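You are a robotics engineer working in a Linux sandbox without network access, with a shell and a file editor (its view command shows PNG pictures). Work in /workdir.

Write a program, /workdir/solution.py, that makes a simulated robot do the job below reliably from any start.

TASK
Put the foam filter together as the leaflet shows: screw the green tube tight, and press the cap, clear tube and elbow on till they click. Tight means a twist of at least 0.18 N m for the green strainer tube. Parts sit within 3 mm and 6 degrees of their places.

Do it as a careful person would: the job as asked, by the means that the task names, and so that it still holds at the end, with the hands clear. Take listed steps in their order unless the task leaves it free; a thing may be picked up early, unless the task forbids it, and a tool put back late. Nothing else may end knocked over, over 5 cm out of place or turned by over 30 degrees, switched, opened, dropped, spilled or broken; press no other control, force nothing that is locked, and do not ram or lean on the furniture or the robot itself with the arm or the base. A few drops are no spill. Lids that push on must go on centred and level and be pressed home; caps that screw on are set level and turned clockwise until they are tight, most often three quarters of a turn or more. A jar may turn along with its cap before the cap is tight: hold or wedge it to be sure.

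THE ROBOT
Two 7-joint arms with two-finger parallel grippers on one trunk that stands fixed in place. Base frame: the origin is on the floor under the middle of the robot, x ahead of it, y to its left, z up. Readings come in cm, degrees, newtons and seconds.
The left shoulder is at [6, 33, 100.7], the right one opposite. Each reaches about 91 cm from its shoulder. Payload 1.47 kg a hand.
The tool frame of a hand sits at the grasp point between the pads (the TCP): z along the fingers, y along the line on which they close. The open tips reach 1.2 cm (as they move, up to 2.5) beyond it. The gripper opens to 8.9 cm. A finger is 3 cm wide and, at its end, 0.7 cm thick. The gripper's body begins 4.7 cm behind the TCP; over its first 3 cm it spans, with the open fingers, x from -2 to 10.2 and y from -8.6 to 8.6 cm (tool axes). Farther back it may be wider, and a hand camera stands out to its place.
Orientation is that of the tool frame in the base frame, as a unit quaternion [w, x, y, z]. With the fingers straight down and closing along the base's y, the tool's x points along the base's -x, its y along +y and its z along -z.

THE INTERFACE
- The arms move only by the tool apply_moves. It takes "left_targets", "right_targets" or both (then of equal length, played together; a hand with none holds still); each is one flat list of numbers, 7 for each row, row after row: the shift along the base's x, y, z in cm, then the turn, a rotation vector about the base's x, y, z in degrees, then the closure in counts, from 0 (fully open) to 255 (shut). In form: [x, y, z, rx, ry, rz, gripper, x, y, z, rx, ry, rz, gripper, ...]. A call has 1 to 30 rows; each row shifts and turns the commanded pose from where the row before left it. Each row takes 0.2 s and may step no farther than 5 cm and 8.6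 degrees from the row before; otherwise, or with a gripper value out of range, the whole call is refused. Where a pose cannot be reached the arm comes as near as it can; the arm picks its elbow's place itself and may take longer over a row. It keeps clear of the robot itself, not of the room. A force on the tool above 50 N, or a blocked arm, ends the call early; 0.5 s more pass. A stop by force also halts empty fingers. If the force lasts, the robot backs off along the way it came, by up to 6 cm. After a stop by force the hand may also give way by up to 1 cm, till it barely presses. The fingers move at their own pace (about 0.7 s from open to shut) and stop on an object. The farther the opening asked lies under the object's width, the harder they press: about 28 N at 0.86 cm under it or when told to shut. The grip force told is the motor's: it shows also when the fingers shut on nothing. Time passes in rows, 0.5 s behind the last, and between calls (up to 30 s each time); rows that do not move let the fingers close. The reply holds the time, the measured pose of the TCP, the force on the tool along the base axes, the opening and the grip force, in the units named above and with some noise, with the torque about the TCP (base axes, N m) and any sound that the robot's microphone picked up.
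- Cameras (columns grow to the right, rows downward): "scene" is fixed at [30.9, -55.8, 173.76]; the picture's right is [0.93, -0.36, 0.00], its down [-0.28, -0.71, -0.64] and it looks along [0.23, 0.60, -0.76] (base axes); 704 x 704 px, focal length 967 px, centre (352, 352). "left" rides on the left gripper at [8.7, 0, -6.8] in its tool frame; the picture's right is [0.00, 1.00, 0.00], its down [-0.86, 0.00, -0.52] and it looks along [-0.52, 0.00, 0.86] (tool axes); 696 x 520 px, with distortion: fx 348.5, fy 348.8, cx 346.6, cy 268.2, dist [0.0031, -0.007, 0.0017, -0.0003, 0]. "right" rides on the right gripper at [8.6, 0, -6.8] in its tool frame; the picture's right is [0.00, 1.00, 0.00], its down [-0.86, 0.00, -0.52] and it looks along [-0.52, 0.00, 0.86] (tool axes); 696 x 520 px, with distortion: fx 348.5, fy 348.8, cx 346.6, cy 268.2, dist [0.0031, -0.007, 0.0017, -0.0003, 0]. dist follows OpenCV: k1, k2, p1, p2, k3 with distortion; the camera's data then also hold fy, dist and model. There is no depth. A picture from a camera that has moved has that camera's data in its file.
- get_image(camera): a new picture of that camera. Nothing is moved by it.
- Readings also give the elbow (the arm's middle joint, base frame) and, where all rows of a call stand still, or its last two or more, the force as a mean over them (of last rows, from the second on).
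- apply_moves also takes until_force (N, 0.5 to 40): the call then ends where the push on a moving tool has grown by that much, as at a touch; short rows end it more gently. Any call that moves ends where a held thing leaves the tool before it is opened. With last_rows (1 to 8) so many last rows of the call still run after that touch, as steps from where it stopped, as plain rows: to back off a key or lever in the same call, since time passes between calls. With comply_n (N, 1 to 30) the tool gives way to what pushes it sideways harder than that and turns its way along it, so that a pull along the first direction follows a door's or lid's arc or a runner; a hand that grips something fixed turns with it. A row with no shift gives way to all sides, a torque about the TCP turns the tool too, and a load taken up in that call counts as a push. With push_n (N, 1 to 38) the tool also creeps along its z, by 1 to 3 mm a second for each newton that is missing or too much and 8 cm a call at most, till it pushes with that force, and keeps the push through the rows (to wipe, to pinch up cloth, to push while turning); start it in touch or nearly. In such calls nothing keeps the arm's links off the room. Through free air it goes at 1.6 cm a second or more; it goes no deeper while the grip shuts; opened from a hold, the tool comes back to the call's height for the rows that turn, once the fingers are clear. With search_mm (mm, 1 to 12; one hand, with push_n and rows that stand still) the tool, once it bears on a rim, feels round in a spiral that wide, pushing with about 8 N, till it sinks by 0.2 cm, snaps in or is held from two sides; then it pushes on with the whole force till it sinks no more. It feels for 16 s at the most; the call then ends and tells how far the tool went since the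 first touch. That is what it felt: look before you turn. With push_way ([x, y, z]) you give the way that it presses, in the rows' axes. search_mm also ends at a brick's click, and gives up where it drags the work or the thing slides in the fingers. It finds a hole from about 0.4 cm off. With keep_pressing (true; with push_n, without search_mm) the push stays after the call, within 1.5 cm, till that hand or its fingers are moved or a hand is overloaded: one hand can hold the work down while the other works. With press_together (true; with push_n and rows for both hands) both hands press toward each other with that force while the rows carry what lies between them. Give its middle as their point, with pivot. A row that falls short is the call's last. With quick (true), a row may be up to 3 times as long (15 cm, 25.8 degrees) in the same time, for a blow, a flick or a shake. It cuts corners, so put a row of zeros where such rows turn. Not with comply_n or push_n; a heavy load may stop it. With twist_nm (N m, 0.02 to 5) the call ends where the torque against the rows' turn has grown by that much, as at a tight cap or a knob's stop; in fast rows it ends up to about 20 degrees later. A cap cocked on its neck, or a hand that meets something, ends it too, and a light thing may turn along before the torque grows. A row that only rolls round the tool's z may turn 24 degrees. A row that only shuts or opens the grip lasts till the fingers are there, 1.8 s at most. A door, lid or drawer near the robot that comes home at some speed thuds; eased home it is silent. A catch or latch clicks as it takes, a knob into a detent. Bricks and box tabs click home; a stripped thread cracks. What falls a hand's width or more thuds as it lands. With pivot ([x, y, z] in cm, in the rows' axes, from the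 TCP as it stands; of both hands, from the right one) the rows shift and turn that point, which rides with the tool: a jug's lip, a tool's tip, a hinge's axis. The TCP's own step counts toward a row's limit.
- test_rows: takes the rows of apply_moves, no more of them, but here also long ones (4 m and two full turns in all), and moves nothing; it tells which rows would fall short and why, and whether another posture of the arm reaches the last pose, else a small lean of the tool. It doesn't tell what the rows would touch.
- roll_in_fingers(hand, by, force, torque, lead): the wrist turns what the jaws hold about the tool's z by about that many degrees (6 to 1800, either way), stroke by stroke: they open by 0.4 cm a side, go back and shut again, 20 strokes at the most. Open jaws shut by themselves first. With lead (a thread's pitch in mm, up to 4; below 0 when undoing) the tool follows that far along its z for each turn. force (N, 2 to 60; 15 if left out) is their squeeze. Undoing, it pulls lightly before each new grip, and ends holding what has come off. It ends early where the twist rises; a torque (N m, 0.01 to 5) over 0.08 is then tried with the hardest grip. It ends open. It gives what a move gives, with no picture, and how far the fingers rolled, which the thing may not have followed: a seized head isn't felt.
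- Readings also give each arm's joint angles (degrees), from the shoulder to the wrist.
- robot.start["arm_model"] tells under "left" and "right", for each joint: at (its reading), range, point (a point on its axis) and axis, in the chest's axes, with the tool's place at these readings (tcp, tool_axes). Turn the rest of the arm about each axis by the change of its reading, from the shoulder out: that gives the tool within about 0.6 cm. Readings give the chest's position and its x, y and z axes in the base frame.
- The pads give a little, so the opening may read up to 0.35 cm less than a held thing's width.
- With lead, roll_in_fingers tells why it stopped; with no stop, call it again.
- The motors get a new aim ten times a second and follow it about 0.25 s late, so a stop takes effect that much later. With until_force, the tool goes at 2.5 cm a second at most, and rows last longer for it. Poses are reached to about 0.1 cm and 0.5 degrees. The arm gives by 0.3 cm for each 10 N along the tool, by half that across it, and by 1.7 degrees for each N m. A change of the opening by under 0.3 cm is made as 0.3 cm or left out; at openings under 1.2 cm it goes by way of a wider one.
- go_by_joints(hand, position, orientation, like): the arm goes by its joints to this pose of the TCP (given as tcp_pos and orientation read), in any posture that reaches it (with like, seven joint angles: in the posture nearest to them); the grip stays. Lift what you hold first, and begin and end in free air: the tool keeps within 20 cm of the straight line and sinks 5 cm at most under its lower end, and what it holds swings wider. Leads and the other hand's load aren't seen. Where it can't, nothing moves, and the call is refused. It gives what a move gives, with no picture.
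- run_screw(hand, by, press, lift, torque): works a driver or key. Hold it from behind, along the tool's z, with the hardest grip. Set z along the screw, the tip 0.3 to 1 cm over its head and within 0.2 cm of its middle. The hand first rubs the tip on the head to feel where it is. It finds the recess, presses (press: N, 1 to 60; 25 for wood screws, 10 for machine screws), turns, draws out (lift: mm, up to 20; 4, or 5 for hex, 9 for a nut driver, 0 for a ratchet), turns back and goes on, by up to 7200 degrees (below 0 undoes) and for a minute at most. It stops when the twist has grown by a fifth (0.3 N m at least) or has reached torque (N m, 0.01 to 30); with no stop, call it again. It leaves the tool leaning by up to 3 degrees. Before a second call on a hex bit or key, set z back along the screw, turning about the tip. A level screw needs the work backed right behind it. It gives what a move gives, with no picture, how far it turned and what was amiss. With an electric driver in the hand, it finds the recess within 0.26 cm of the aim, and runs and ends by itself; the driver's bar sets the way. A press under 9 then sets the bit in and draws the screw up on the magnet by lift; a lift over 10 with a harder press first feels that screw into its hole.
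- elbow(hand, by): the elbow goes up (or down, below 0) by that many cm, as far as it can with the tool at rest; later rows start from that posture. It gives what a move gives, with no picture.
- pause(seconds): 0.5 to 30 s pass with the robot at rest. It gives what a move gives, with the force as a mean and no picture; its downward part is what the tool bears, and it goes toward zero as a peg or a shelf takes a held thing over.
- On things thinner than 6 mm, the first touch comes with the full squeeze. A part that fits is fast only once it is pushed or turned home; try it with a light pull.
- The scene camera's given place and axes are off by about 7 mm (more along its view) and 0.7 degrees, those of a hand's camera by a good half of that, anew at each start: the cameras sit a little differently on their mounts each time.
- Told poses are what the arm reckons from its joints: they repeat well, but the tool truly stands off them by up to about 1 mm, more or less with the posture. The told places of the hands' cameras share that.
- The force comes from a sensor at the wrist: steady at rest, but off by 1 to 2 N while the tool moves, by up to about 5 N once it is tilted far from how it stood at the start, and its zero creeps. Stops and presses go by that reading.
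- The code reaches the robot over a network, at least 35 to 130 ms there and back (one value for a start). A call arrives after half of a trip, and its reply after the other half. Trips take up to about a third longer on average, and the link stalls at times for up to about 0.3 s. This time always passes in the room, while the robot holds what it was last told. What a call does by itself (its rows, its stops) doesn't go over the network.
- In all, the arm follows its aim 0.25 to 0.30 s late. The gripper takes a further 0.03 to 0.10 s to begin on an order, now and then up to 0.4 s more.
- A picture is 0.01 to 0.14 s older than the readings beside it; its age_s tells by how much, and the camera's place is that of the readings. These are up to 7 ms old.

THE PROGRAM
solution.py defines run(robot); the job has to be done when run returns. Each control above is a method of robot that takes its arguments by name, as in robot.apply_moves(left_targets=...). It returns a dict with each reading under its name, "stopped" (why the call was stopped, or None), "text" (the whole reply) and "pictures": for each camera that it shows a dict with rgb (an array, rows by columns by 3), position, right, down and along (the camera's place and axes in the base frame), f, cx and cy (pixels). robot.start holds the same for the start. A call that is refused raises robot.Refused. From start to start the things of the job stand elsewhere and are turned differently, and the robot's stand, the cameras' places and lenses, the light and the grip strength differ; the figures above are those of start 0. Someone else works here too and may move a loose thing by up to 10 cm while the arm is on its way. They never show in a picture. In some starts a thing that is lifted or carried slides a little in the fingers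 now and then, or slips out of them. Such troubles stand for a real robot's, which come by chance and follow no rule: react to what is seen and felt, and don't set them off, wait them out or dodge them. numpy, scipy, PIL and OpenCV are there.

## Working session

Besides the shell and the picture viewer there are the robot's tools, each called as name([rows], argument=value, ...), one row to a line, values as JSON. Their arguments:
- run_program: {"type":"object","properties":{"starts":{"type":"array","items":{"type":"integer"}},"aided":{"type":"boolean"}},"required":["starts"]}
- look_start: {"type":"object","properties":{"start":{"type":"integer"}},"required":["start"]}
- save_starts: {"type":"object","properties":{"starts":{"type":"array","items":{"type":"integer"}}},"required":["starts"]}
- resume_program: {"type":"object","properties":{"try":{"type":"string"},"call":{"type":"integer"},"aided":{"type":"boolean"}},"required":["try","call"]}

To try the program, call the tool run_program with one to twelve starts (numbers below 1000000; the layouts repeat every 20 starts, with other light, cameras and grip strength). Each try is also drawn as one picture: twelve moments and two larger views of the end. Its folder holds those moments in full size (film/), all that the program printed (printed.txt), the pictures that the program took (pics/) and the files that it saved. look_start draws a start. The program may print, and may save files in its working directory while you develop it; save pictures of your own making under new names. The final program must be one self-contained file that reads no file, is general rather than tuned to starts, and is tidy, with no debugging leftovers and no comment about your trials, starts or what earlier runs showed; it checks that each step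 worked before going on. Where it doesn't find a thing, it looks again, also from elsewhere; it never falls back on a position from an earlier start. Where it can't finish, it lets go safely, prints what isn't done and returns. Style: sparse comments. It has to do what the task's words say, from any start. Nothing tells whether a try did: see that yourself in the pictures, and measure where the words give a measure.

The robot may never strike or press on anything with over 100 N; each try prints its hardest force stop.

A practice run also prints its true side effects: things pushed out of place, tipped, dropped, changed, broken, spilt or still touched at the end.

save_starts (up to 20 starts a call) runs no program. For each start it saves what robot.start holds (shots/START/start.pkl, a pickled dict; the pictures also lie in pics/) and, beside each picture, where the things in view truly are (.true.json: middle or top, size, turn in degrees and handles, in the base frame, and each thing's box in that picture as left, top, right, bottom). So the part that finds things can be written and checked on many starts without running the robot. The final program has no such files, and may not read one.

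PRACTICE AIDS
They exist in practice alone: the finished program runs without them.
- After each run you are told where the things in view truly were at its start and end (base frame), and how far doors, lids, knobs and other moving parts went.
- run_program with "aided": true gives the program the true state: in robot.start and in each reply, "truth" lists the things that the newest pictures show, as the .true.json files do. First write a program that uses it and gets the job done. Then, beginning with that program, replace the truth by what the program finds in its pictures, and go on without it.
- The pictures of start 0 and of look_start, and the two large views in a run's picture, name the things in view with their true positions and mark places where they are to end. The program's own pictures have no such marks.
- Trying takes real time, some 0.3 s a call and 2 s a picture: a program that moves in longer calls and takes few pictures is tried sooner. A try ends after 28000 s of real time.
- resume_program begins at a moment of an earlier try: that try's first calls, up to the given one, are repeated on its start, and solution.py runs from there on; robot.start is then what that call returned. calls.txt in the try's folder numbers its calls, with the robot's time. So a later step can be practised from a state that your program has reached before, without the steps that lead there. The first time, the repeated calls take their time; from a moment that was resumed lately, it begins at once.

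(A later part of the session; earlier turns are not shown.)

```bash
cd /workdir && cat src/c_arm.py
```

```text
# ---------------------------------------------------------------- the arms

class Trouble(Exception):
    """Something isn't as the step needs it."""


class Pose(namedtuple('Pose', 'tcp tool')):
    def shifted(self, shift):
        return Pose(self.tcp + shift, self.tool)

    def turned(self, rotation, about):
        return Pose(about + rotation @ (self.tcp - about), rotation @ self.tool)

    def forward(self):
        return unit(np.cross(UP, self.tool[:, 1]))

    def step_to(self, other):
        return np.concatenate([other.tcp - self.tcp, turn_vector(other.tool @ self.tool.T)])

    def towards(self, other, share):
        step = share * self.step_to(other)
        return Pose(self.tcp + step[:3], turn(step[3:]) @ self.tool)


def corner_at(point, heading, lean, gap):
    tool = leaning(heading, lean)
    return Pose(point - tool @ finger_corner(gap), tool)


def looking_at(point, distance, heading, lean):
    tool = leaning(heading, lean)
    return Pose(point - tool @ (CAMERA + distance * SIGHT), tool)


def hand_balls(gap):
    """Balls that fill the hand and wrist: x, y, z in tool axes, and radius."""
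    inner, tip = gap / 2, finger_tip(gap)
    finger = [(x, inner + 0.4, tip - z, 0.45) for x in (-1.1, 0, 1.1) for z in (0.4, 1.2, 2.0, 3.0)]
    finger += [(x, inner + 1.1, tip - z, 0.7) for x in (-0.6, 0.6) for z in (1.6, 2.8)]
    finger += [(0, inner + 1.3, tip - 4.6, 1.4), (0, inner / 2 + 2.6, -5, 1.8), (0, 2, -7.5, 2.8), (0, 2, -11, 3)]
    body = [(0, 0, -7.2, 2.5), (-3.2, 0, -9.5, 1.8), (-3.2, 0, -12, 1.8), (9.3, 0, -8, 2.8), (5.5, 0, -12, 1.5),
            (0, 0, -16, 4.5), (0, 0, -21, 4.5), (0, 0, -27, 5.5), (-7.6, 0, -24.7, 7)]
    return np.vstack([finger, np.array(finger) * [1, -1, 1, 1], body])


def room(pose, gap, points, load=None):
    """The least distance of the hand, and of its load (points in tool axes), from these points."""
    balls = hand_balls(gap)
    if load is not None:
        balls = np.vstack([balls, np.column_stack([load, np.full(len(load), 0.2)])])
    centres, radii = pose.tcp + balls[:, :3] @ pose.tool.T, balls[:, 3]
    over_trays = (centres[:, 2] - radii)[radii > 1.5].min() - TRAY_RIM
    return min((cdist(centres, points) - radii[:, None]).min(initial=99), over_trays)


class Hand:
    def __init__(self, robot, side):
        self.robot, self.side, self.shoulder = robot, side, SHOULDER[side]
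        self.mount, self.opening, self.heard = np.zeros(6), WIDEST, ''
        self.load = None
        self.read(robot.start)
        self.aim = self.pose

    def read(self, reply):
        def reading(name):
            return np.array(reply[f'{self.side}_{name}'], float)

        self.pose = Pose(reading('tcp_pos'), Rotation.from_quat(np.roll(reading('orientation'), -1)).as_matrix())
        self.force = reading('mean force' if f'{self.side}_mean force' in reply else 'contact_force')
        self.moment, self.joints = reading('moment'), reading('joint angles')
        self.gap, self.squeeze = float(reading('finger_gap')), float(reading('finger_force'))
        self.stopped = reply.get('stopped') or ''
        self.heard += ''.join(line for line in reply.get('text', '').split('\n') if line.startswith('heard'))

    def follow(self, stages, pace=4., swing=8., still=1, **limits):
        """Leads the aim through poses and finger openings; tells whether nothing stopped it."""
        rows = []
        for stage in stages:
            if isinstance(stage, Pose):
                step = self.aim.step_to(stage)
                count = int(np.ceil(max(np.linalg.norm(step[:3]) / pace, np.linalg.norm(step[3:]) / swing, 0.5)))
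                rows += [self.row(step / count)] * count
                self.aim = stage
            else:
                rows.append(self.row())
                self.opening = stage
                rows += [self.row()] * 2
        rows += [self.row()] * still
        for first in range(0, len(rows), 30):
            reply = self.robot.apply_moves(**{f'{self.side}_targets': sum(rows[first:first + 30], [])}, **limits)
            self.read(reply)
            if self.stopped or 'out of reach' in reply['text']:
                self.aim = self.pose
                if not self.stopped:
                    raise Trouble(f'the {self.side} arm fell short')
                return False
        return True

    def row(self, step=np.zeros(6)):
        return [*step.tolist(), float(np.clip(255 * (1 - self.opening / WIDEST), 0, 255))]

    def go(self, *stages, **how):
        """A move that begins in free air."""
        self.aim = self.pose
        return self.follow(stages, **how)

    def grip(self, opening):
        self.follow([opening])

    def feel(self):
        self.follow([], still=3)
        return self.force

    def lower(self, height, pace=0.3):
        """Goes straight down to a height of the TCP, past light touches; tells how much is missing."""
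        for _ in range(8):
            before = self.pose.tcp[2]
            if self.follow([self.aim.shifted((height - self.aim.tcp[2]) * UP)], pace, until_force=4):
                break
            if self.pose.tcp[2] > before - 0.08:
                break
        return self.pose.tcp[2] - height

    def work_down(self, height, slack):
        """Lowers the load to within slack of a height, wiggling it under a light push where it catches."""
        for radius in (0.06, 0.14, 0.22):
            if self.lower(height) < slack:
                return True
            pushed = self.bearing_down(self.pose, 0.6)
            self.follow([pushed, *[pushed.shifted(radius * spin(a)[0]) for a in range(0, 360, 45)], pushed])
            self.follow([self.pose], still=0)
        return self.lower(height) < slack

    def bearing_down(self, pose, depth):
        """The aim at which the springy arm pushes straight down from this pose."""
        out = pose.tcp - self.shoulder
        slope = 0.05 - out[2] / np.linalg.norm(out[:2])
        return pose.shifted(-depth * (UP + slope * unit(out * [1, 1, 0])))

    def heading_to(self, point):
        return bearing(point - self.shoulder)

    def strain(self, pose):
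        """How awkward a pose is for the arm; up to about 1 is easy."""
        wrist = np.linalg.norm(pose.tcp - 24.7 * pose.tool[:, 2] - self.shoulder)
        askew = wrap(bearing(pose.forward()) - self.heading_to(pose.tcp))
        across = -np.sign(self.shoulder[1]) * self.heading_to(pose.tcp)
        excess = np.maximum([(wrist - 62) / 5, (32 - wrist) / 5, (across - 36) / 8, abs(askew) / 60], 0)
        return excess @ excess

    def overlook(self):
        """A pose high on the hand's own side from which its camera sees half the bench."""
        return looking_at(self.shoulder + [50, 0, 16], 0, 0, 27)

    def untwist(self):
        """Goes to the overlook by the joints, with the elbow up."""
        tcp, tool = self.overlook()
        quaternion = np.roll(Rotation.from_matrix(tool).as_quat(), 1)
        self.read(self.robot.go_by_joints(hand=self.side, position=tcp.tolist(), orientation=quaternion.tolist(),
                                          like=[0, -10, 0, 110, 0, 60, 0]))

    def twisted(self):
        return abs(self.joints[[0, 2, 4, 6]]).max() > 110

    def view(self):
        picture = self.robot.get_image(camera=self.side)['pictures'][self.side]
        return View(picture, self.mount, *self.pose, self.gap)

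    def hold(self, body):
        """Notes where a held part is, in tool axes."""
        tool = self.pose.tool
        self.load = Body(body.name, tool.T @ (body.place - self.pose.tcp), tool.T @ body.axes, body.squash)

    def held(self, pose=None):
        tcp, tool = pose or self.pose
        return self.load.moved(tcp, tool, np.zeros(3))
```

```bash
cd /workdir && cat src/d_job.py
```

```text
# ---------------------------------------------------------------- the job

# hold: height of the grip on the part; release, seat: its underside over the bench when let go and when home.
Step = namedtuple('Step', 'name width hold squeeze carrier release seat')
STEPS = [
    Step('cartridge', 5.5, 0.4, 0.3, 'foot', 2.0, 2.0),
    Step('green tube', 2.37, 3.2, 1.0, 'foot', 5.05, 4.6),
    Step('black ring', 5.53, 0.3, 0.33, 'green tube', 5.6, 5.4),
    Step('blue ring', 5.53, 0.3, 0.33, 'green tube', 7.8, 7.6),
    Step('yellow ring', 5.53, 0.3, 0.33, 'green tube', 9.6, 9.4),
    Step('air stone', 1.44, 1.6, 0.35, 'green tube', 10.9, 8.2),
    Step('cap', 4.55, 0.3, 0.5, 'green tube', 11.2, 11.1),
    Step('clear tube', 1.79, 2.5, 0.8, 'cap', 12.6, 12.5),
    Step('elbow', 2.37, 0.3, 0.9, 'clear tube', 17.5, 17.4),
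]
# Where the fingers' edges press a part home: their opening and their height on the part.
PRESSES = {'cap': (1.9, 1.4), 'clear tube': (0.8, 6.0), 'elbow': (1.8, 1.25)}
LEANS = (40, 30, 20, 10, 50)
SKEWS = np.arange(-70, 71, 10)
ON_A_TOP = (1, 1, 0.3, 0.05, 0.05, 10)
UNCALIBRATED = (1, 1, 0.5, 0.05, 0.05, 10)
SURE, CERTAIN = 0.3, 0.44
TIGHT = 0.25


def gripping(step, place, heading, lean):
    pose = corner_at(place + step.hold * UP, heading, lean, step.width)
    return pose.shifted(-max(1 - lean / 40, 0) * pose.forward())


def resting(name, place):
    """The ways a part may stand at a place."""
    place = [*place[:2], BENCH if name == 'foot' else TRAY]
    return [Body(name, place, spin(a)) for a in ([0] if SHAPES[name].round else range(0, 360, 30))]


def skins(bodies):
    return np.vstack([np.empty((0, 3))] + [b.skin() for b in bodies])


def effort(hand, pose, gap, points):
    return hand.strain(pose) + 4 * max(1.5 - room(pose, gap, points), 0) ** 2


def easiest(hand, pose_at, gap, points, headings):
    """The least effort, and the heading that takes it."""
    return min((effort(hand, pose_at(h), gap, points), h) for h in headings)


class Job:
    def __init__(self, robot):
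        self.hands = [Hand(robot, side) for side in SHOULDER]
        self.loose, self.seated, self.axis = {}, [], None
        self.spout = None

    # ------------------------------------------------------------ what is where

    def on_axis(self, height):
        return np.array([*self.axis[:2], BENCH + height])

    def stack(self):
        if self.axis is None:
            return []
        heights = [('foot', 0)] + [(s.name, s.seat) for s in self.seated]
        return [Body(name, self.on_axis(height), spin(self.spout or 0)) for name, height in heights]

    def top(self):
        return skins(self.stack())[:, 2].max()

    def bodies(self, but=()):
        return [b for b in [*self.stack(), *self.loose.values()] if b.name not in but]

    def note(self, body):
        if body.name == 'foot':
            self.axis = body.place
        else:
            self.loose[body.name] = body

    # ------------------------------------------------------------ getting about

    def travel(self, hand, goal):
        """Moves to the goal over whatever stands in between."""
        points, start = skins(self.bodies()), hand.pose
        load = hand.load.skin() if hand.load else None

        def space(pose):
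            return room(pose, max(hand.gap, hand.opening), points, load)

        needed = min(1.7, space(start), space(goal)) - 0.2
        for height in np.arange(min(start.tcp[2], goal.tcp[2]), 110, 2):
            a, b = (p.shifted(max(height - p.tcp[2], 0) * UP) for p in (start, goal))
            if all(space(a.towards(b, share)) > needed for share in np.linspace(0, 1, 30)):
                break
        corners = [p for p, end in ((a, start), (b, goal)) if p.tcp[2] > end.tcp[2] for _ in range(2)]
        if not hand.go(*corners, goal, pace=3 if hand.load else 4):
            raise Trouble(f'the {hand.side} hand was stopped on its way')

    def park(self, hand):
        if np.linalg.norm(hand.pose.tcp - hand.overlook().tcp) > 1:
            self.travel(hand, hand.overlook())
        if hand.twisted():
            hand.untwist()

    def use(self, hand):
        for other in self.hands:
            if other is not hand or (hand.twisted() and not hand.load):
                self.park(other)
        return hand

    def peer(self, hand, hover):
        """Pictures from a little way back and from the hover pose, where the hand stays."""
        views = []
        for pose in (hover.shifted(UP - 6.5 * hover.forward()), hover):
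            self.travel(hand, pose)
            views.append(hand.view())
        return views

    def look_round(self, hand, point, sights):
        views = []
        for distance, skew, lean in sights:
            heading = hand.heading_to(point) + skew * np.sign(hand.shoulder[1])
            self.travel(hand, looking_at(point, distance, heading, lean))
            views.append(hand.view())
        return views

    def nearest_hand(self, point):
        return min(self.hands, key=lambda h: np.linalg.norm(h.shoulder - point))

    def stance(self, pose_at, gap, but=()):
        """The easiest hand, heading and lean for work at the stack."""
        points, options = skins(self.bodies(but)), []
        for hand in self.hands:
            away = 0.5 * (np.linalg.norm((hand.pose.tcp - self.axis)[:2]) > 12)
            for rank, lean in enumerate(LEANS):
                cost, heading = easiest(hand, lambda h: pose_at(h, lean), gap, points, hand.heading_to(self.axis) + SKEWS)
                options.append((cost + away + 0.2 * rank, hand, heading, lean))
        _, hand, heading, lean = min(options, key=lambda o: o[0])
        return self.use(hand), heading, lean

    # ------------------------------------------------------------ finding

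    def survey(self):
        """Finds the parts from above, and corrects each camera's mount on them."""
        for hand in self.hands:
            hand.untwist()
        overviews = {hand: hand.view() for hand in self.hands}
        found = [sweep([view], resting(name, view.eye), [], view.eye + [6, 0, 0], 33, spread=UNCALIBRATED)
                 for name, shape in SHAPES.items() if shape.opaque for view in overviews.values()]
        for body, rating in sorted(found, key=lambda f: -merit(f[1])):
            if merit(rating) > CERTAIN and all(b.name != body.name and apart(body, b) for b in self.bodies()):
                self.note(body)
        sightings = {}
        for hand in self.hands:
            near = sorted(self.bodies(), key=lambda b: np.linalg.norm(b.place - hand.shoulder))[:4]
            if not near:
                raise Trouble('no part is in sight')
            centre = np.median([b.place for b in near], axis=0)
            views = [overviews[hand], *self.look_round(self.use(hand), centre, [(27, 40, 12), (25, -40, 38)])]
            self.calibrate(hand, views)
            sightings[hand] = views
        fittings = [b.place for b in self.loose.values() if b.name in ('green tube', 'air stone', 'cap', 'elbow')]
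        if fittings:
            centre = np.median(fittings, axis=0)
            body, rating = sweep(sightings[self.nearest_hand(centre)], resting('clear tube', centre), self.bodies(), centre, 14)
            if merit(rating) > SURE:
                self.note(body)
        for name in SHAPES:
            if name not in [b.name for b in self.bodies()]:
                self.seek(name)

    def calibrate(self, hand, views):
        """Shifts and turns the camera on its mount till its views agree on where the parts are."""
        bodies = [b for b in self.bodies() if b.shape.opaque]
        marks = []
        for view in views:
            for body in bodies:
                if view.rate(body, bodies).share > 0.6 and np.linalg.norm(body.place - view.eye) < 52:
                    match, rating = best_match([view], [body], bodies, (2.2, 2.2), UNCALIBRATED)
                    if merit(rating) > SURE:
                        marks.append(view.marks(match, bodies, 2)._replace(body=body))
        seen = [b for b in bodies if any(m.body is b for m in marks)]
        for body in seen:
            body.place[2] = resting(body.name, body.place)[0].place[2]
        plays = [Play([b], (1, 1, 0.01, 0.05, 0.05, 0.01 if b.shape.round else 10)) for b in seen]
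        for scale in (20, 8, 3, 1.5, 1):
            adjust(marks, plays, scale, hand.mount)
        refine(views, plays, reaches=(2, 1.5, 1.5), mount=hand.mount)
        for body in seen:
            self.note(body)

    def seek(self, name):
        """Looks for a part round its last place, then along the bench."""
        last = [b.place for b in self.bodies() if b.name == name]
        others = self.bodies([name] if name != 'foot' else [b.name for b in self.stack()])
        known = np.array([b.place for b in self.bodies()])
        ends = known[known[:, 1].argmin()], known[known[:, 1].argmax()]
        along = [ends[0] + share * (ends[1] - ends[0]) for share in (0.1, 0.37, 0.63, 0.9)]
        for centre in [*last, *along]:
            centre = np.array([*centre[:2], TRAY])
            hand = self.use(self.nearest_hand(centre))
            views = self.look_round(hand, centre, [(30, 30, 20), (29, -30, 40)])
            body, rating = sweep(views, resting(name, centre), others, centre, 16, spread=ON_A_TOP)
            if merit(rating) > (CERTAIN if body and body.shape.opaque else SURE):
                return self.note(body)
        raise Trouble(f'the {name} is nowhere to be seen')

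    def find_stack(self, views, carrier, beside=()):
        """Lays the stack, and then the part that carries the next one, on the pictures."""
        stack, others = self.stack(), [*self.loose.values(), *beside]
        play = Play(stack, (1, 1, 0.01, 0.05, 0.05, 0.01))
        play.move(np.concatenate([scan(views, stack, others, (1.5, 1.5))[1], np.zeros(3)]))
        refine(views, [play], others)
        if merit(rate(views, stack[0], [*stack, *others])) < SURE:
            return False
        body = next(b for b in stack if b.name == carrier)
        refine(views, [Play([body], (0.05, 0.05, 0.01, 0.05, 0.05, 0.01))], [*stack, *others], (2, 1.5))
        self.axis = body.place
        return True

    def find_load(self, hand, view):
        """Sees how the part lies in the fingers."""
        seed, forward = hand.held(), hand.pose.forward()
        frame = np.column_stack([forward, np.cross(UP, forward), UP])
        body, rating = best_match([view], [seed], [], (0.6, 0.1), (0.3, 0.1, 0.01, 0.01, 0.01, 0.01), frame, frame.T[:2])
        if merit(rating) < SURE / 2:
            hand.load = None
            self.note(resting(seed.name, seed.place)[0])
            raise Trouble(f'the {seed.name} is no longer in the fingers')
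        hand.hold(body)

    # ------------------------------------------------------------ picking up and putting on

    def plan(self, step):
        """The hand, headings and lean that suit both the part's place and the stack."""
        body, gap = self.loose[step.name], step.width + 1.5
        around = skins(self.bodies([step.name]))
        beside = skins(b for b in self.loose.values() if b is not body)
        seat, options = self.on_axis(step.release), []
        for hand in self.hands:
            froms = hand.heading_to(body.place) + SKEWS if body.shape.round else [body.heading()]
            tos = hand.heading_to(seat) + SKEWS if body.shape.round or self.spout is None else [self.spout]
            for rank, lean in enumerate(LEANS):
                taking, heading = easiest(hand, lambda h: gripping(step, body.place, h, lean), gap, around, froms)
                putting, last = easiest(hand, lambda h: gripping(step, seat, h, lean), gap, beside, tos)
                options.append((taking + putting + 0.2 * rank, hand, heading, lean, last))
        return min(options, key=lambda o: o[0])[1:]

    def pick(self, step):
        for _ in range(5):
            body = self.loose[step.name]
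            hand, heading, lean, _ = self.plan(step)
            self.use(hand).opening = step.width + 2.2
            rise = (body.shape.height - step.hold + 1.8) * UP
            views = self.peer(hand, gripping(step, body.place, heading, lean).shifted(rise))
            found, rating = best_match(views, resting(step.name, body.place), self.bodies(), (2, 2), ON_A_TOP)
            if merit(rating) < SURE:
                self.seek(step.name)
                continue
            self.note(found)
            askew = 0 if found.shape.round else wrap(found.heading() - heading)
            if np.linalg.norm(found.place - body.place) > 1.2 or abs(askew) > 12:
                continue
            grasp = gripping(step, found.place, heading + askew, lean)
            hand.opening = step.width + 1.5
            hand.go(grasp.shifted(rise))
            if hand.lower(grasp.tcp[2], pace=0.5) < 0.3:
                hand.go(grasp)
                hand.grip(step.width - step.squeeze)
                if abs(hand.gap - step.width) < 0.4:
                    return self.lift(hand, found)
                hand.grip(step.width + 1.5)
            hand.go(grasp.shifted(rise))
        raise Trouble(f'the {step.name} could not be gripped')

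    def lift(self, hand, body):
        del self.loose[body.name]
        if 'ring' in body.name:
            squash = np.diag([1, (hand.gap + 0.05) / (2 * body.shape.radius), 1])
            body = Body(body.name, body.place, spin(bearing(hand.pose.forward())), squash)
        hand.hold(body)
        hand.follow([hand.aim.shifted(3.2 * UP)], pace=0.8)
        self.find_load(hand, hand.view())
        return hand

    def presenting(self, hand, heading, place):
        """The pose that holds the load upright with its underside at a place."""
        body, pose = hand.held(), hand.pose
        if body.tilt() > 2:
            pose = pose.turned(turn(body.tilt() * unit(np.cross(body.axes[:, 2], UP))), body.place)
        pose = pose.turned(spin(heading - bearing(pose.forward())), body.place)
        return pose.shifted(place - body.place)

    def put_on(self, hand, step):
        headings = hand.heading_to(self.axis) + SKEWS if hand.load.shape.round else [self.spout]
        _, heading = easiest(hand, lambda h: self.presenting(hand, h, self.on_axis(step.release)),
                             step.width + 1.5, skins(self.loose.values()), headings)

        def above(gap):
            return self.presenting(hand, heading, self.on_axis(self.top() - BENCH + gap))

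        for _ in range(4):
            hover = above(1.8)
            self.travel(hand, hover.shifted(UP - 6.5 * hover.forward()))
            view = hand.view()
            self.find_load(hand, view)
            if not self.find_stack([view], step.carrier, [hand.held()]):
                self.seek('foot')
                continue
            self.travel(hand, above(1.8))
            self.find_load(hand, hand.view())
            hand.go(above(0.8))
            hand.go(above(0.7))
            if self.thread_on(hand, step, hand.pose.tcp[2] - hand.held().place[2]):
                hand.grip(step.width + 1.3)
                hand.load = None
                self.seated.append(step)
                hand.go(hand.pose.shifted((self.top() + 1.5 - BENCH - step.release - step.hold) * UP), pace=2)
                return
            hand.go(above(1.8), pace=1)
        raise Trouble(f'the {step.name} does not go on')

    def thread_on(self, hand, step, over):
        """Lowers the load to its place; over is the TCP's height above its underside."""
        if 'ring' in step.name:
            if not hand.work_down(self.top() - 1.1 + over, 0.5):
                return False
            # The tube pushes the ring round again; a tight grip would now clamp it.
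            hand.grip(step.width)
            hand.lower(BENCH + step.release - 0.2 + over, pace=0.5)
            return True
        return hand.work_down(BENCH + step.release - 0.2 + over, 0.6)

    def inspect(self, step):
        """Looks at the stack; gives the newest part as it sits there, and the pictures."""
        top = self.top() + 1.8 - BENCH
        hand, heading, lean = self.stance(lambda h, lean: corner_at(self.on_axis(top), h, lean, WIDEST), WIDEST)
        hand.opening = WIDEST
        views = self.peer(hand, corner_at(self.on_axis(top), heading, lean, WIDEST))
        if not self.find_stack(views, step.carrier):
            raise Trouble('the foot is not where it was')
        seed = self.stack()[-1]
        body, rating = best_match(views, [seed], self.bodies(), (0.3, 0.8), (0.2, 0.2, 0.4, 3, 3, 0.01 if seed.shape.round else 10),
                                  ways=[hand.pose.forward(), UP])
        if merit(rating) < SURE / 2:
            raise Trouble(f'the {step.name} is not on the stack')
        return body, views

    # ------------------------------------------------------------ making fast

    def sweep_round(self, step, place):
        """The hand and lean with the widest easy swing round the stack, and that swing's ends."""
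        points, options = skins(self.loose.values()), []
        for hand in self.hands:
            for rank, lean in enumerate(LEANS[:3]):
                headings = hand.heading_to(place) + np.arange(-50, 51, 10)
                costs = np.array([effort(hand, gripping(step, place, h, lean), step.width + 1.3, points) for h in headings])
                for low in range(len(headings)):
                    for high in range(low + 2, len(headings)):
                        away = 0.2 * (np.linalg.norm((hand.pose.tcp - place)[:2]) > 12)
                        cost = costs[low:high + 1].max() + 20 / (high - low) + 0.2 * rank + away
                        options.append((cost, hand, lean, headings[low], headings[high]))
        _, hand, lean, low, high = min(options, key=lambda o: o[0])
        return self.use(hand), lean, low, high

    def straddle(self, hand, step, pose):
        """Brings the open fingers down on both sides of the stack."""
        hand.opening = step.width + 1.3
        self.travel(hand, pose.shifted((self.top() + 1.8 - BENCH - step.seat - step.hold) * UP))
        if hand.lower(pose.tcp[2], pace=0.5) > 0.3:
            raise Trouble(f'the fingers do not get round the {step.name}')
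        hand.go(pose)

    def withdraw(self, hand, opening):
        hand.grip(opening)
        corner = hand.pose.tcp + hand.pose.tool @ finger_corner(opening)
        hand.go(hand.pose.shifted(max(self.top() + 1.8 - corner[2], 0) * UP), pace=2)

    def screw(self, step):
        """Turns the tube clockwise, stroke by stroke, bearing down so that the foot stays put."""
        place = self.on_axis(step.seat + 0.2)
        hand, lean, low, high = self.sweep_round(step, place)

        def arc(first, last, depth):
            headings = np.linspace(first, last, int(abs(last - first) / 7.9) + 2)[1:]
            return [hand.bearing_down(gripping(step, place, h, lean), depth) for h in headings]

        def twist(again=True):
            if again:
                hand.follow([])
            return hand.moment[2] + np.cross(hand.pose.tcp - place, hand.force)[2] / 100

        def tighten(depth):
            """The second highest twist in a few small turns under a firm push."""
            hand.follow([shut, *arc(high, high, depth)], pace=0.5)
            idle = np.mean([twist() for _ in range(4)])
            twists = [0, 0]
            for heading in high - np.arange(1, 9):
                hand.follow(arc(heading, heading, depth), still=0)
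                twists = sorted([*twists, twist(again=False) - idle])
                if twists[-2] > TIGHT:
                    break
            return twists[-2]

        def let_go():
            heading = high + wrap(bearing(hand.pose.forward()) - high)
            hand.follow([*arc(heading, heading, 0), wide, *arc(heading, high, 0)], still=0)
            return high - heading

        shut, wide = step.width - step.squeeze, step.width + 1.3
        self.straddle(hand, step, gripping(step, place, high, lean))
        depth, turned, reached = 1.4, 0, 0
        while reached < TIGHT and turned < 1800 and depth < 2.9:
            if reached < TIGHT / 2:
                hand.follow([shut, *arc(high, high, 0.7)], still=0)
                ran_free = hand.follow(arc(high, low, 0.7), still=0, twist_nm=0.13)
                turned += let_go()
                if ran_free:
                    continue
            else:
                depth += 0.4
            reached = tighten(depth)
            turned += let_go()
        self.withdraw(hand, wide)
        if reached < TIGHT:
            raise Trouble('the green tube does not get tight')

    def turn_cap(self, step, angle):
        place = self.on_axis(step.release)
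        hand, lean, low, high = self.sweep_round(step, place)
        strokes = int(abs(angle) / (high - low)) + 1
        first, last = (low + high) / 2 + np.array([-0.5, 0.5]) * angle / strokes
        arc = [gripping(step, place, h, lean) for h in np.linspace(first, last, int(abs(last - first) / 7.9) + 2)]
        self.straddle(hand, step, arc[0])
        hand.follow([step.width - step.squeeze, *arc])
        for _ in range(strokes - 1):
            hand.follow([step.width + 1.3, *arc[::-1], step.width - step.squeeze, *arc])
        self.withdraw(hand, step.width + 1.3)

    def press(self, step, body):
        """Pushes the part straight down, harder and harder, till it clicks."""
        opening, height = PRESSES[step.name]
        point = self.on_axis(step.seat + height + 0.35)
        if step.name == 'elbow':
            hand, heading, lean = self.stance(lambda _, lean: corner_at(point, self.spout, lean, opening), opening, [b.name for b in self.stack()])
            pose = corner_at(point, self.spout, lean, opening)
            self.straddle(hand, step, pose)
            hand.grip(opening)
        else:
            hand, heading, lean = self.stance(lambda h, lean: corner_at(point, h, lean, opening), opening, [b.name for b in self.stack()])
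            pose = corner_at(point, heading, lean, opening)
            self.travel(hand, pose.shifted(2.5 * UP))
            hand.grip(opening)
            hand.go(pose.shifted(1.3 * UP))
            hand.lower(pose.tcp[2])
        idle, hand.heard = hand.feel(), ''
        pose, depth, push = hand.aim, 0, np.zeros(3)
        while 'snap' not in hand.heard and push[2] < 40 and depth < 5.5:
            if push[2] < 2:
                pose = pose.shifted(-0.25 * UP)
                depth += 0.01
            else:
                depth += 0.5
            pose = pose.shifted(push * [1, 1, 0] / 30 * (abs(push[:2]).max() > 1))
            if not hand.follow([hand.bearing_down(pose, depth)], still=3) or pose.tcp[2] < hand.pose.tcp[2] - 1.5:
                break
            push = hand.force - idle
        hand.follow([hand.bearing_down(hand.pose, 0.25)], pace=0.7)
        if step.name == 'elbow':
            hand.grip(step.width + 1.3)
        hand.follow([hand.pose.shifted(0.3 * UP)])
        self.withdraw(hand, hand.opening)
        return 'snap' in hand.heard

    # ------------------------------------------------------------ the steps

    def fit(self, step):
        self.put_on(self.pick(step), step)
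        body, views = self.inspect(step)
        if step.name == 'green tube':
            self.screw(step)
            self.inspect(step)
        if step.name == 'cap':
            wanted = self.plan(STEPS[-1])[-1]
            for _ in range(2):
                angle = wrap(wanted - nipple_bearing(views, body))
                if abs(angle) < 10:
                    break
                self.turn_cap(step, angle)
                body, views = self.inspect(step)
        if step.name in PRESSES:
            for _ in range(3):
                clicked = self.press(step, body)
                body, views = self.inspect(step)
                if clicked:
                    break
            else:
                raise Trouble(f'the {step.name} does not click')
        if step.name == 'cap':
            self.spout = nipple_bearing(views, body)


def run(robot):
    job = Job(robot)
    try:
        job.survey()
        for step in STEPS:
            job.fit(step)
        print('The filter is put together.')
    except Trouble as trouble:
        print('Not done:', trouble)
    for hand in job.hands:
        job.park(hand)
```

```bash
cd /workdir && cat src/b_vis.py
```

```text
# ---------------------------------------------------------------- seeing

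def ramp(x, low, high):
    return np.clip((x - low) / (high - low), 0, 1)


def sample(image, uv):
    return cv2.remap(image, np.ascontiguousarray(uv, np.float32), None, cv2.INTER_LINEAR)


def agreement(field, normals):
    """Mean match of the edge field with the normals, every direction counting about the same."""
    nx, ny = normals.T
    weights = 1 / (((normals @ normals.T) ** 16).sum(1) + len(normals) / 15)
    return (weights * (nx * nx - ny * ny) @ field[..., 0] + weights * 2 * nx * ny @ field[..., 1]) / weights.sum()


class View:
    """One picture of a hand's camera. mount is that camera's shift and turn off its told place."""

    def __init__(self, picture, mount, tcp, tool, gap):
        self.mount, self.told = mount, np.array(picture['position'], float)
        u, _, vt = np.linalg.svd(np.column_stack([picture[k] for k in ('right', 'down', 'along')]))
        self.told_axes = u @ vt
        self.focal = np.array([picture['f'], picture.get('fy', picture['f'])])
        self.centre = np.array([picture['cx'], picture['cy']]) - 0.5
        self.distortion = picture.get('dist', np.zeros(5))
        self.locate_eye()
        rgb = picture['rgb'].astype(np.float32)
        self.image = cv2.GaussianBlur(rgb, (0, 0), 0.7)
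        self.free = self.beside_fingers(tcp, tool, gap)
        self.field = self.edge_field(rgb) * self.free[..., None]
        self.tints = {}

    def locate_eye(self):
        self.eye = self.told + self.told_axes @ self.mount[:3]
        self.axes = self.told_axes @ turn(self.mount[3:])

    def project(self, points):
        local = (points - self.eye) @ self.axes
        x, y = np.moveaxis(np.clip(local[..., :2] / np.maximum(local[..., 2:], 0.5), -2, 2), -1, 0)
        k1, k2, p1, p2, k3 = self.distortion
        r2 = x * x + y * y
        g = 1 + r2 * (k1 + r2 * (k2 + r2 * k3))
        bent = [x * g + 2 * p1 * x * y + p2 * (r2 + 2 * x * x), y * g + p1 * (r2 + 2 * y * y) + 2 * p2 * x * y]
        return np.stack(bent, -1) * self.focal + self.centre

    def beside_fingers(self, tcp, tool, gap):
        free = np.ones(self.image.shape[:2], np.float32)
        inner, tip = gap / 2 - 0.08, finger_tip(gap) + 0.1
        pad = [(1.6, inner, tip), (1.6, inner + 0.9, tip), (1.6, inner, tip - 3.9), (1.6, inner + 0.9, tip - 3.9)]
        back = [(1.2, inner + 1.6, tip - 0.8), (1.2, inner + 1.9, tip - 4), (1.6, inner + 0.2, tip - 4)]
        link = [(1.7, inner + 0.2, tip - 3.2), (1.7, inner + 2.4, tip - 3.2), (1.7, 0.9, -6), (1.7, inner + 3.5, -6)]
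        for piece in (pad, back, link):
            for side in (1, -1):
                corners = np.vstack([np.array(piece) * [face, side, 1] for face in (1, -1)])
                hull = cv2.convexHull(self.project(tcp + corners @ tool.T).astype(np.int32))
                cv2.fillConvexPoly(free, hull, 0)
        free[:4], free[-4:], free[:, :4], free[:, -4:] = 0, 0, 0, 0
        return free

    @staticmethod
    def edge_field(rgb):
        """Edge direction as a doubled angle, of length near 1 on any edge that stands out of the grain."""
        soft = cv2.GaussianBlur(rgb, (0, 0), 1.0)
        gx, gy = cv2.Sobel(soft, cv2.CV_32F, 1, 0), cv2.Sobel(soft, cv2.CV_32F, 0, 1)
        xx, yy, xy = (gx * gx).sum(2), (gy * gy).sum(2), (gx * gy).sum(2)
        level = cv2.dilate(xx + yy, np.ones((5, 5))) + 6 * np.percentile(xx + yy, 30) + 20
        return 1.4 * cv2.GaussianBlur(np.dstack([xx - yy, 2 * xy]) / level[..., None], (0, 0), 0.7).astype(np.float32)

    def tint(self, name):
        """How well each pixel suits a part's colour, 0 to 1."""
        if not self.tints:
            soft = cv2.GaussianBlur(self.image, (0, 0), 1.0)
            r, g, b = np.moveaxis(soft / (soft.sum(2, keepdims=True) + 15), 2, 0)
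            light = soft.mean(2) / max(np.percentile(soft.mean(2), 95), 120)
            plain = ramp(np.maximum(abs(r - b), abs(2 * g - r - b)), 0.16, 0.09)
            orange = ramp(r - g, 0.025, 0.055) * ramp(g - b, 0, 0.02) * ramp(g - b, 0.16, 0.12)
            self.tints = {
                'yellow': ramp(g - b, 0.11, 0.17) * ramp(r - g, -0.04, 0),
                'blue': ramp(b - r, 0.11, 0.2) * ramp(b - g, 0, 0.04),
                'green': ramp(g - np.maximum(r, b), 0.02, 0.07),
                'dark': plain * ramp(light, 0.6, 0.45),
                'grey': plain * ramp(light, 0.15, 0.3),
                'beads': ramp(cv2.GaussianBlur(orange, (0, 0), 4), 0.02, 0.2) * ramp(light, 0.15, 0.3) * ramp(g - b, 0.18, 0.13),
            }
            self.tints = {k: np.where(self.free > 0, v, 0.6).astype(np.float32) for k, v in self.tints.items()}
        return self.tints[name]

    def outline(self, body, others):
        """The body's edge points in sight, their pixels and the edge normals there."""
        shape, eye = body.shape, body.local(self.eye)
        centre, axis, radius = shape.walls[:, :3], shape.walls[:, 3:6], shape.walls[:, 6:]
        towards = eye - centre - ((eye - centre) * axis).sum(1, keepdims=True) * axis
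        cos = radius / np.maximum(np.linalg.norm(towards, axis=1, keepdims=True), 1e-6)
        front, side = cos * unit(towards), np.sqrt(np.maximum(1 - cos ** 2, 0)) * np.cross(axis, unit(towards))
        walls = [np.hstack([centre + radius * (front + s * side), axis])[cos[:, 0] < 0.6] for s in (1, -1)]
        edges = np.vstack([shape.rims, *walls])
        edges = edges[~shape.hides(edges[:, :3], eye)]
        edges = edges[~self.covered(body.world(edges[:, :3]), body, others)]
        uv = self.project(body.world(edges[:, :3]))
        along = self.project(body.world(edges[:, :3] + 0.01 * edges[:, 3:])) - uv
        # Edges seen end on keep fewer of their points.
        stretch = np.linalg.norm(along, axis=1) * np.linalg.norm(eye - edges[:, :3], axis=1) / self.focal[0]
        kept = np.arange(len(uv)) * 0.618 % 1 < stretch / 0.007
        return edges[kept, :3], uv[kept], unit(along[kept])[:, ::-1] * [1, -1]

    def covered(self, points, body, others):
        hidden = np.zeros(len(points), bool)
        for other in others:
            if other.name != body.name and other.shape.opaque:
                rays = unit(np.array([other.middle(), body.middle()]) - self.eye)
                if rays[0] @ rays[1] > 0.85:
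                    hidden |= other.shape.hides(other.local(points), other.local(self.eye))
        return hidden

    def slopes(self, points, ways):
        return np.stack([(self.project(points + 0.05 * w) - self.project(points)) / 0.05 for w in ways], 1)

    def scores(self, bodies, others, ways, grid):
        """Agreement of edges and colour for the bodies shifted together by each grid step along the ways."""
        def swept(image, p):
            slopes = self.slopes(p, ways).astype(np.float32)
            return sample(image, self.project(p).astype(np.float32)[:, None] + grid @ slopes)

        everything = [*bodies, *others]
        outlines = [self.outline(b, everything) for b in bodies]
        points = np.vstack([b.world(o[0]) for b, o in zip(bodies, outlines)])
        if len(points) < 10:
            return np.zeros(len(grid))
        every = max(1, len(points) // 70)
        edges = agreement(swept(self.field, points[::every]), np.vstack([o[2] for o in outlines])[::every])
        tints = [swept(self.tint(b.shape.tint), core) for b in bodies for core in [self.core(b, everything)] if len(core)]
        return edges * (np.vstack(tints).mean(0) if tints else 1)

    def core(self, body, others):
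        points = body.world(body.shape.core)
        return points[~self.covered(points, body, others)]

    def rate(self, body, others=()):
        """How much of the body is in the picture, and how well its edges and colour agree there."""
        _, uv, normals = self.outline(body, others)
        seen = sample(self.free, uv[None])[0] > 0.99 if len(uv) else []
        if np.sum(seen) < 8:
            return Rating(0., 0., 0.)
        edges = agreement(sample(self.field, uv[None, seen])[0], normals[seen])
        core = self.project(np.vstack([self.core(body, others), body.skin()[:1]]))[None]
        free = sample(self.free, core)[0, :-1]
        colour = (sample(self.tint(body.shape.tint), core)[0, :-1] @ free + 0.7) / (free.sum() + 1)
        return Rating(float(np.mean(seen)), float(edges), float(colour))

    def marks(self, body, others, reach):
        """The picture's edges within reach (pixels) of the body's outline."""
        points, uv, normals = self.outline(body, others)
        if not len(points):
            return Marks(self, body, points, uv, normals, np.zeros(0))
        steps = np.arange(-reach - 1, reach + 1.01, 0.5)
        line = uv[:, None] + steps[:, None] * normals[:, None]
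        along = (normals[:, ::-1] * [1, -1])[:, None]
        profile = sum(cv2.remap(self.image, (line + a * along).astype(np.float32), None, cv2.INTER_CUBIC)
                      for a in (-1, 0, 1)) / 3
        slope = np.linalg.norm(profile[:, 2:] - profile[:, :-2], axis=2)
        before, here, after = slope[:, :-2], slope[:, 1:-1], slope[:, 2:]
        merit = np.sqrt(here) * np.exp(-0.5 * (steps[2:-2] / reach) ** 2) * ((here >= before) & (here >= after))
        best = np.arange(len(points)), merit.argmax(1)
        before, here, after = before[best], here[best], after[best]
        offset = steps[2:-2][best[1]] + 0.25 * (before - after) / np.minimum(before - 2 * here + after, -1e-6)
        good = (merit[best] > 0) & (sample(self.free, uv[None])[0] > 0.99)
        found = uv + np.clip(offset, -reach, reach)[:, None] * normals
        return Marks(self, body, points[good], found[good], normals[good], ramp(here[good], 1.5, 10))


Rating = namedtuple('Rating', 'share edges colour')
Marks = namedtuple('Marks', 'view body points uv normals weights')


class Play:
    """Bodies that may move as one, by about so many cm and degrees along and about the frame's axes."""

    def __init__(self, bodies, spread, frame=np.eye(3)):
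        self.bodies, self.spread, self.frame = bodies, np.array(spread, float), frame
        self.about, self.gone = bodies[0].middle(), np.zeros(6)

    def move(self, step):
        shift, rotation = self.frame @ step[:3], turn(self.frame @ step[3:])
        for body in self.bodies:
            moved = body.moved(shift, rotation, self.about)
            body.place, body.axes = moved.place, moved.axes
        self.about, self.gone = self.about + shift, self.gone + step


MOUNT_SPREAD = np.array([0.5, 0.5, 0.5, 0.5, 0.5, 0.5])


def adjust(marks, plays, scale, mount=None):
    """One robust least-squares step that lays the outlines on the marks; may also correct a camera's mount."""
    size = 6 * len(plays) + 6
    spread = np.concatenate([p.spread for p in plays] + [MOUNT_SPREAD])
    gone = np.concatenate([p.gone for p in plays] + [np.zeros(6) if mount is None else mount])
    normal, gradient = np.diag(spread ** -2), gone / spread ** 2
    for view, body, points, uv, normals, weights in marks:
        points = body.world(points)
        local = (points - view.eye) @ view.axes
        miss = ((view.project(points) - uv) * normals).sum(1)
        pull = normals * view.focal / local[:, 2:]
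        pull = np.column_stack([pull, -(pull * local[:, :2]).sum(1) / local[:, 2]])
        rows = np.zeros((len(points), size))
        for i, play in enumerate(plays):
            if body in play.bodies:
                push = pull @ view.axes.T
                lever = np.radians(np.cross(points - play.about, push))
                rows[:, 6 * i:6 * i + 6] = np.hstack([push @ play.frame, lever @ play.frame])
        if mount is not None:
            rows[:, -6:] = np.hstack([-pull, np.radians(np.cross(pull, local))])
        weights = weights / (1 + (miss / scale) ** 2) / 2
        normal += rows.T @ (rows * weights[:, None])
        gradient += rows.T @ (weights * miss)
    step = -np.linalg.solve(normal, gradient)
    for i, play in enumerate(plays):
        play.move(step[6 * i:6 * i + 6])
    if mount is not None:
        mount += step[-6:]
        for view in {m.view for m in marks}:
            view.locate_eye()


def refine(views, plays, others=(), reaches=(3.5, 2.5, 2, 1.5), mount=None):
    bodies = [b for p in plays for b in p.bodies]
    for reach in reaches:
        marks = [v.marks(b, [*bodies, *others], reach) for v in views for b in bodies]
        for _ in range(2):
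            adjust(marks, plays, reach / 3, mount)


LEVEL = np.eye(3)[:2]
STANDING = (1, 1, 0.01, 0.05, 0.05, 10)


def rate(views, body, others=()):
    """Mean rating over the views that show enough of the body."""
    ratings = np.array([v.rate(body, others) for v in views])
    weights = ramp(ratings[:, 0], 0.2, 0.7) + 1e-6
    return Rating(ratings[:, 0].mean(), *(weights @ ratings[:, 1:] / weights.sum()))


def merit(rating):
    return rating.edges * rating.colour * ramp(rating.share, 0.2, 0.7)


def scan(views, bodies, others, spans, ways=LEVEL):
    """The best score within spans along two ways, and the shift that gives it."""
    paces = np.max([np.linalg.norm(v.slopes(bodies[-1].skin(), ways), axis=2).max(0) for v in views], 0)
    steps = [np.linspace(-s, s, 2 * int(min(s * pace / 1.5, 40)) + 3) for s, pace in zip(spans, paces)]
    grid = np.stack(np.meshgrid(*steps), -1).reshape(-1, 2).astype(np.float32)
    scores = sum(v.scores(bodies, others, ways, grid) for v in views)
    return scores.max(), grid[scores.argmax()] @ np.array(ways)


def best_match(views, seeds, others, spans, spread=STANDING, frame=np.eye(3), ways=LEVEL, keep=3, allowed=None):
    """Searches round each seed; gives the best fitted body and its rating."""
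    scans = sorted(((*scan(views, [s], others, spans, ways), s) for s in seeds), key=lambda s: -s[0])
    bodies = [seed.moved(shift) for _, shift, seed in scans]
    found = []
    for body in [b for b in bodies if allowed is None or allowed(b)][:keep]:
        refine(views, [Play([body], spread, frame)], others)
        found.append((body, rate(views, body, others)))
    return max(found, key=lambda f: merit(f[1]), default=(None, Rating(0., 0., 0.)))


def apart(a, b):
    return np.linalg.norm((a.middle() - b.middle())[:2]) > max(a.shape.radius, b.shape.radius)


def sweep(views, poses, others, around, radius, **more):
    """Looks for a part in each of these poses all over the bench within radius of a place."""
    view = views[0]
    span = 0.06 * (view.eye[2] - BENCH)
    steps = np.arange(-np.ceil(radius / span / 2), np.ceil(radius / span / 2) + 1) * 2 * span
    places = np.array([(around[0] + x, around[1] + y, poses[0].middle()[2]) for x in steps for y in steps])
    size = int(2 * span * view.focal[0] / (view.eye[2] - BENCH)) + 9
    coloured = cv2.dilate(view.tint(poses[0].shape.tint) * view.free, np.ones((size, size)))
    places = places[sample(coloured, view.project(places)[None])[0] > 0.5]
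    seeds = [pose.moved([*(place - pose.middle())[:2], 0]) for place in places for pose in poses]

    def vacant(body):
        return all(apart(body, other) for other in others if other.name != body.name)

    return best_match(views, seeds, others, (span, span), keep=6, allowed=vacant, **more)


def nipple_bearing(views, cap):
    """Where the cap's small air nipple stands; it shows as a dark spot on the top."""
    angles = np.arange(0, 360, 2.)
    spot = np.array([(1.74 + x, y, z) for x, y in ((0.17, 0), (0, 0.17), (-0.17, 0), (0, -0.17)) for z in (1.4, 1.6)])
    points = cap.place + np.array([spot @ spin(a).T for a in angles])
    darkness = np.zeros(len(angles))
    for view in views:
        uv = view.project(points)
        light = np.log(sample(view.image, uv).mean((1, 2)) + 3)
        darkness += (median_filter(light, 25, mode='wrap') - light) * (sample(view.free, uv).min(1) > 0.99)
    return angles[gaussian_filter1d(darkness, 2, mode='wrap').argmax()]
```

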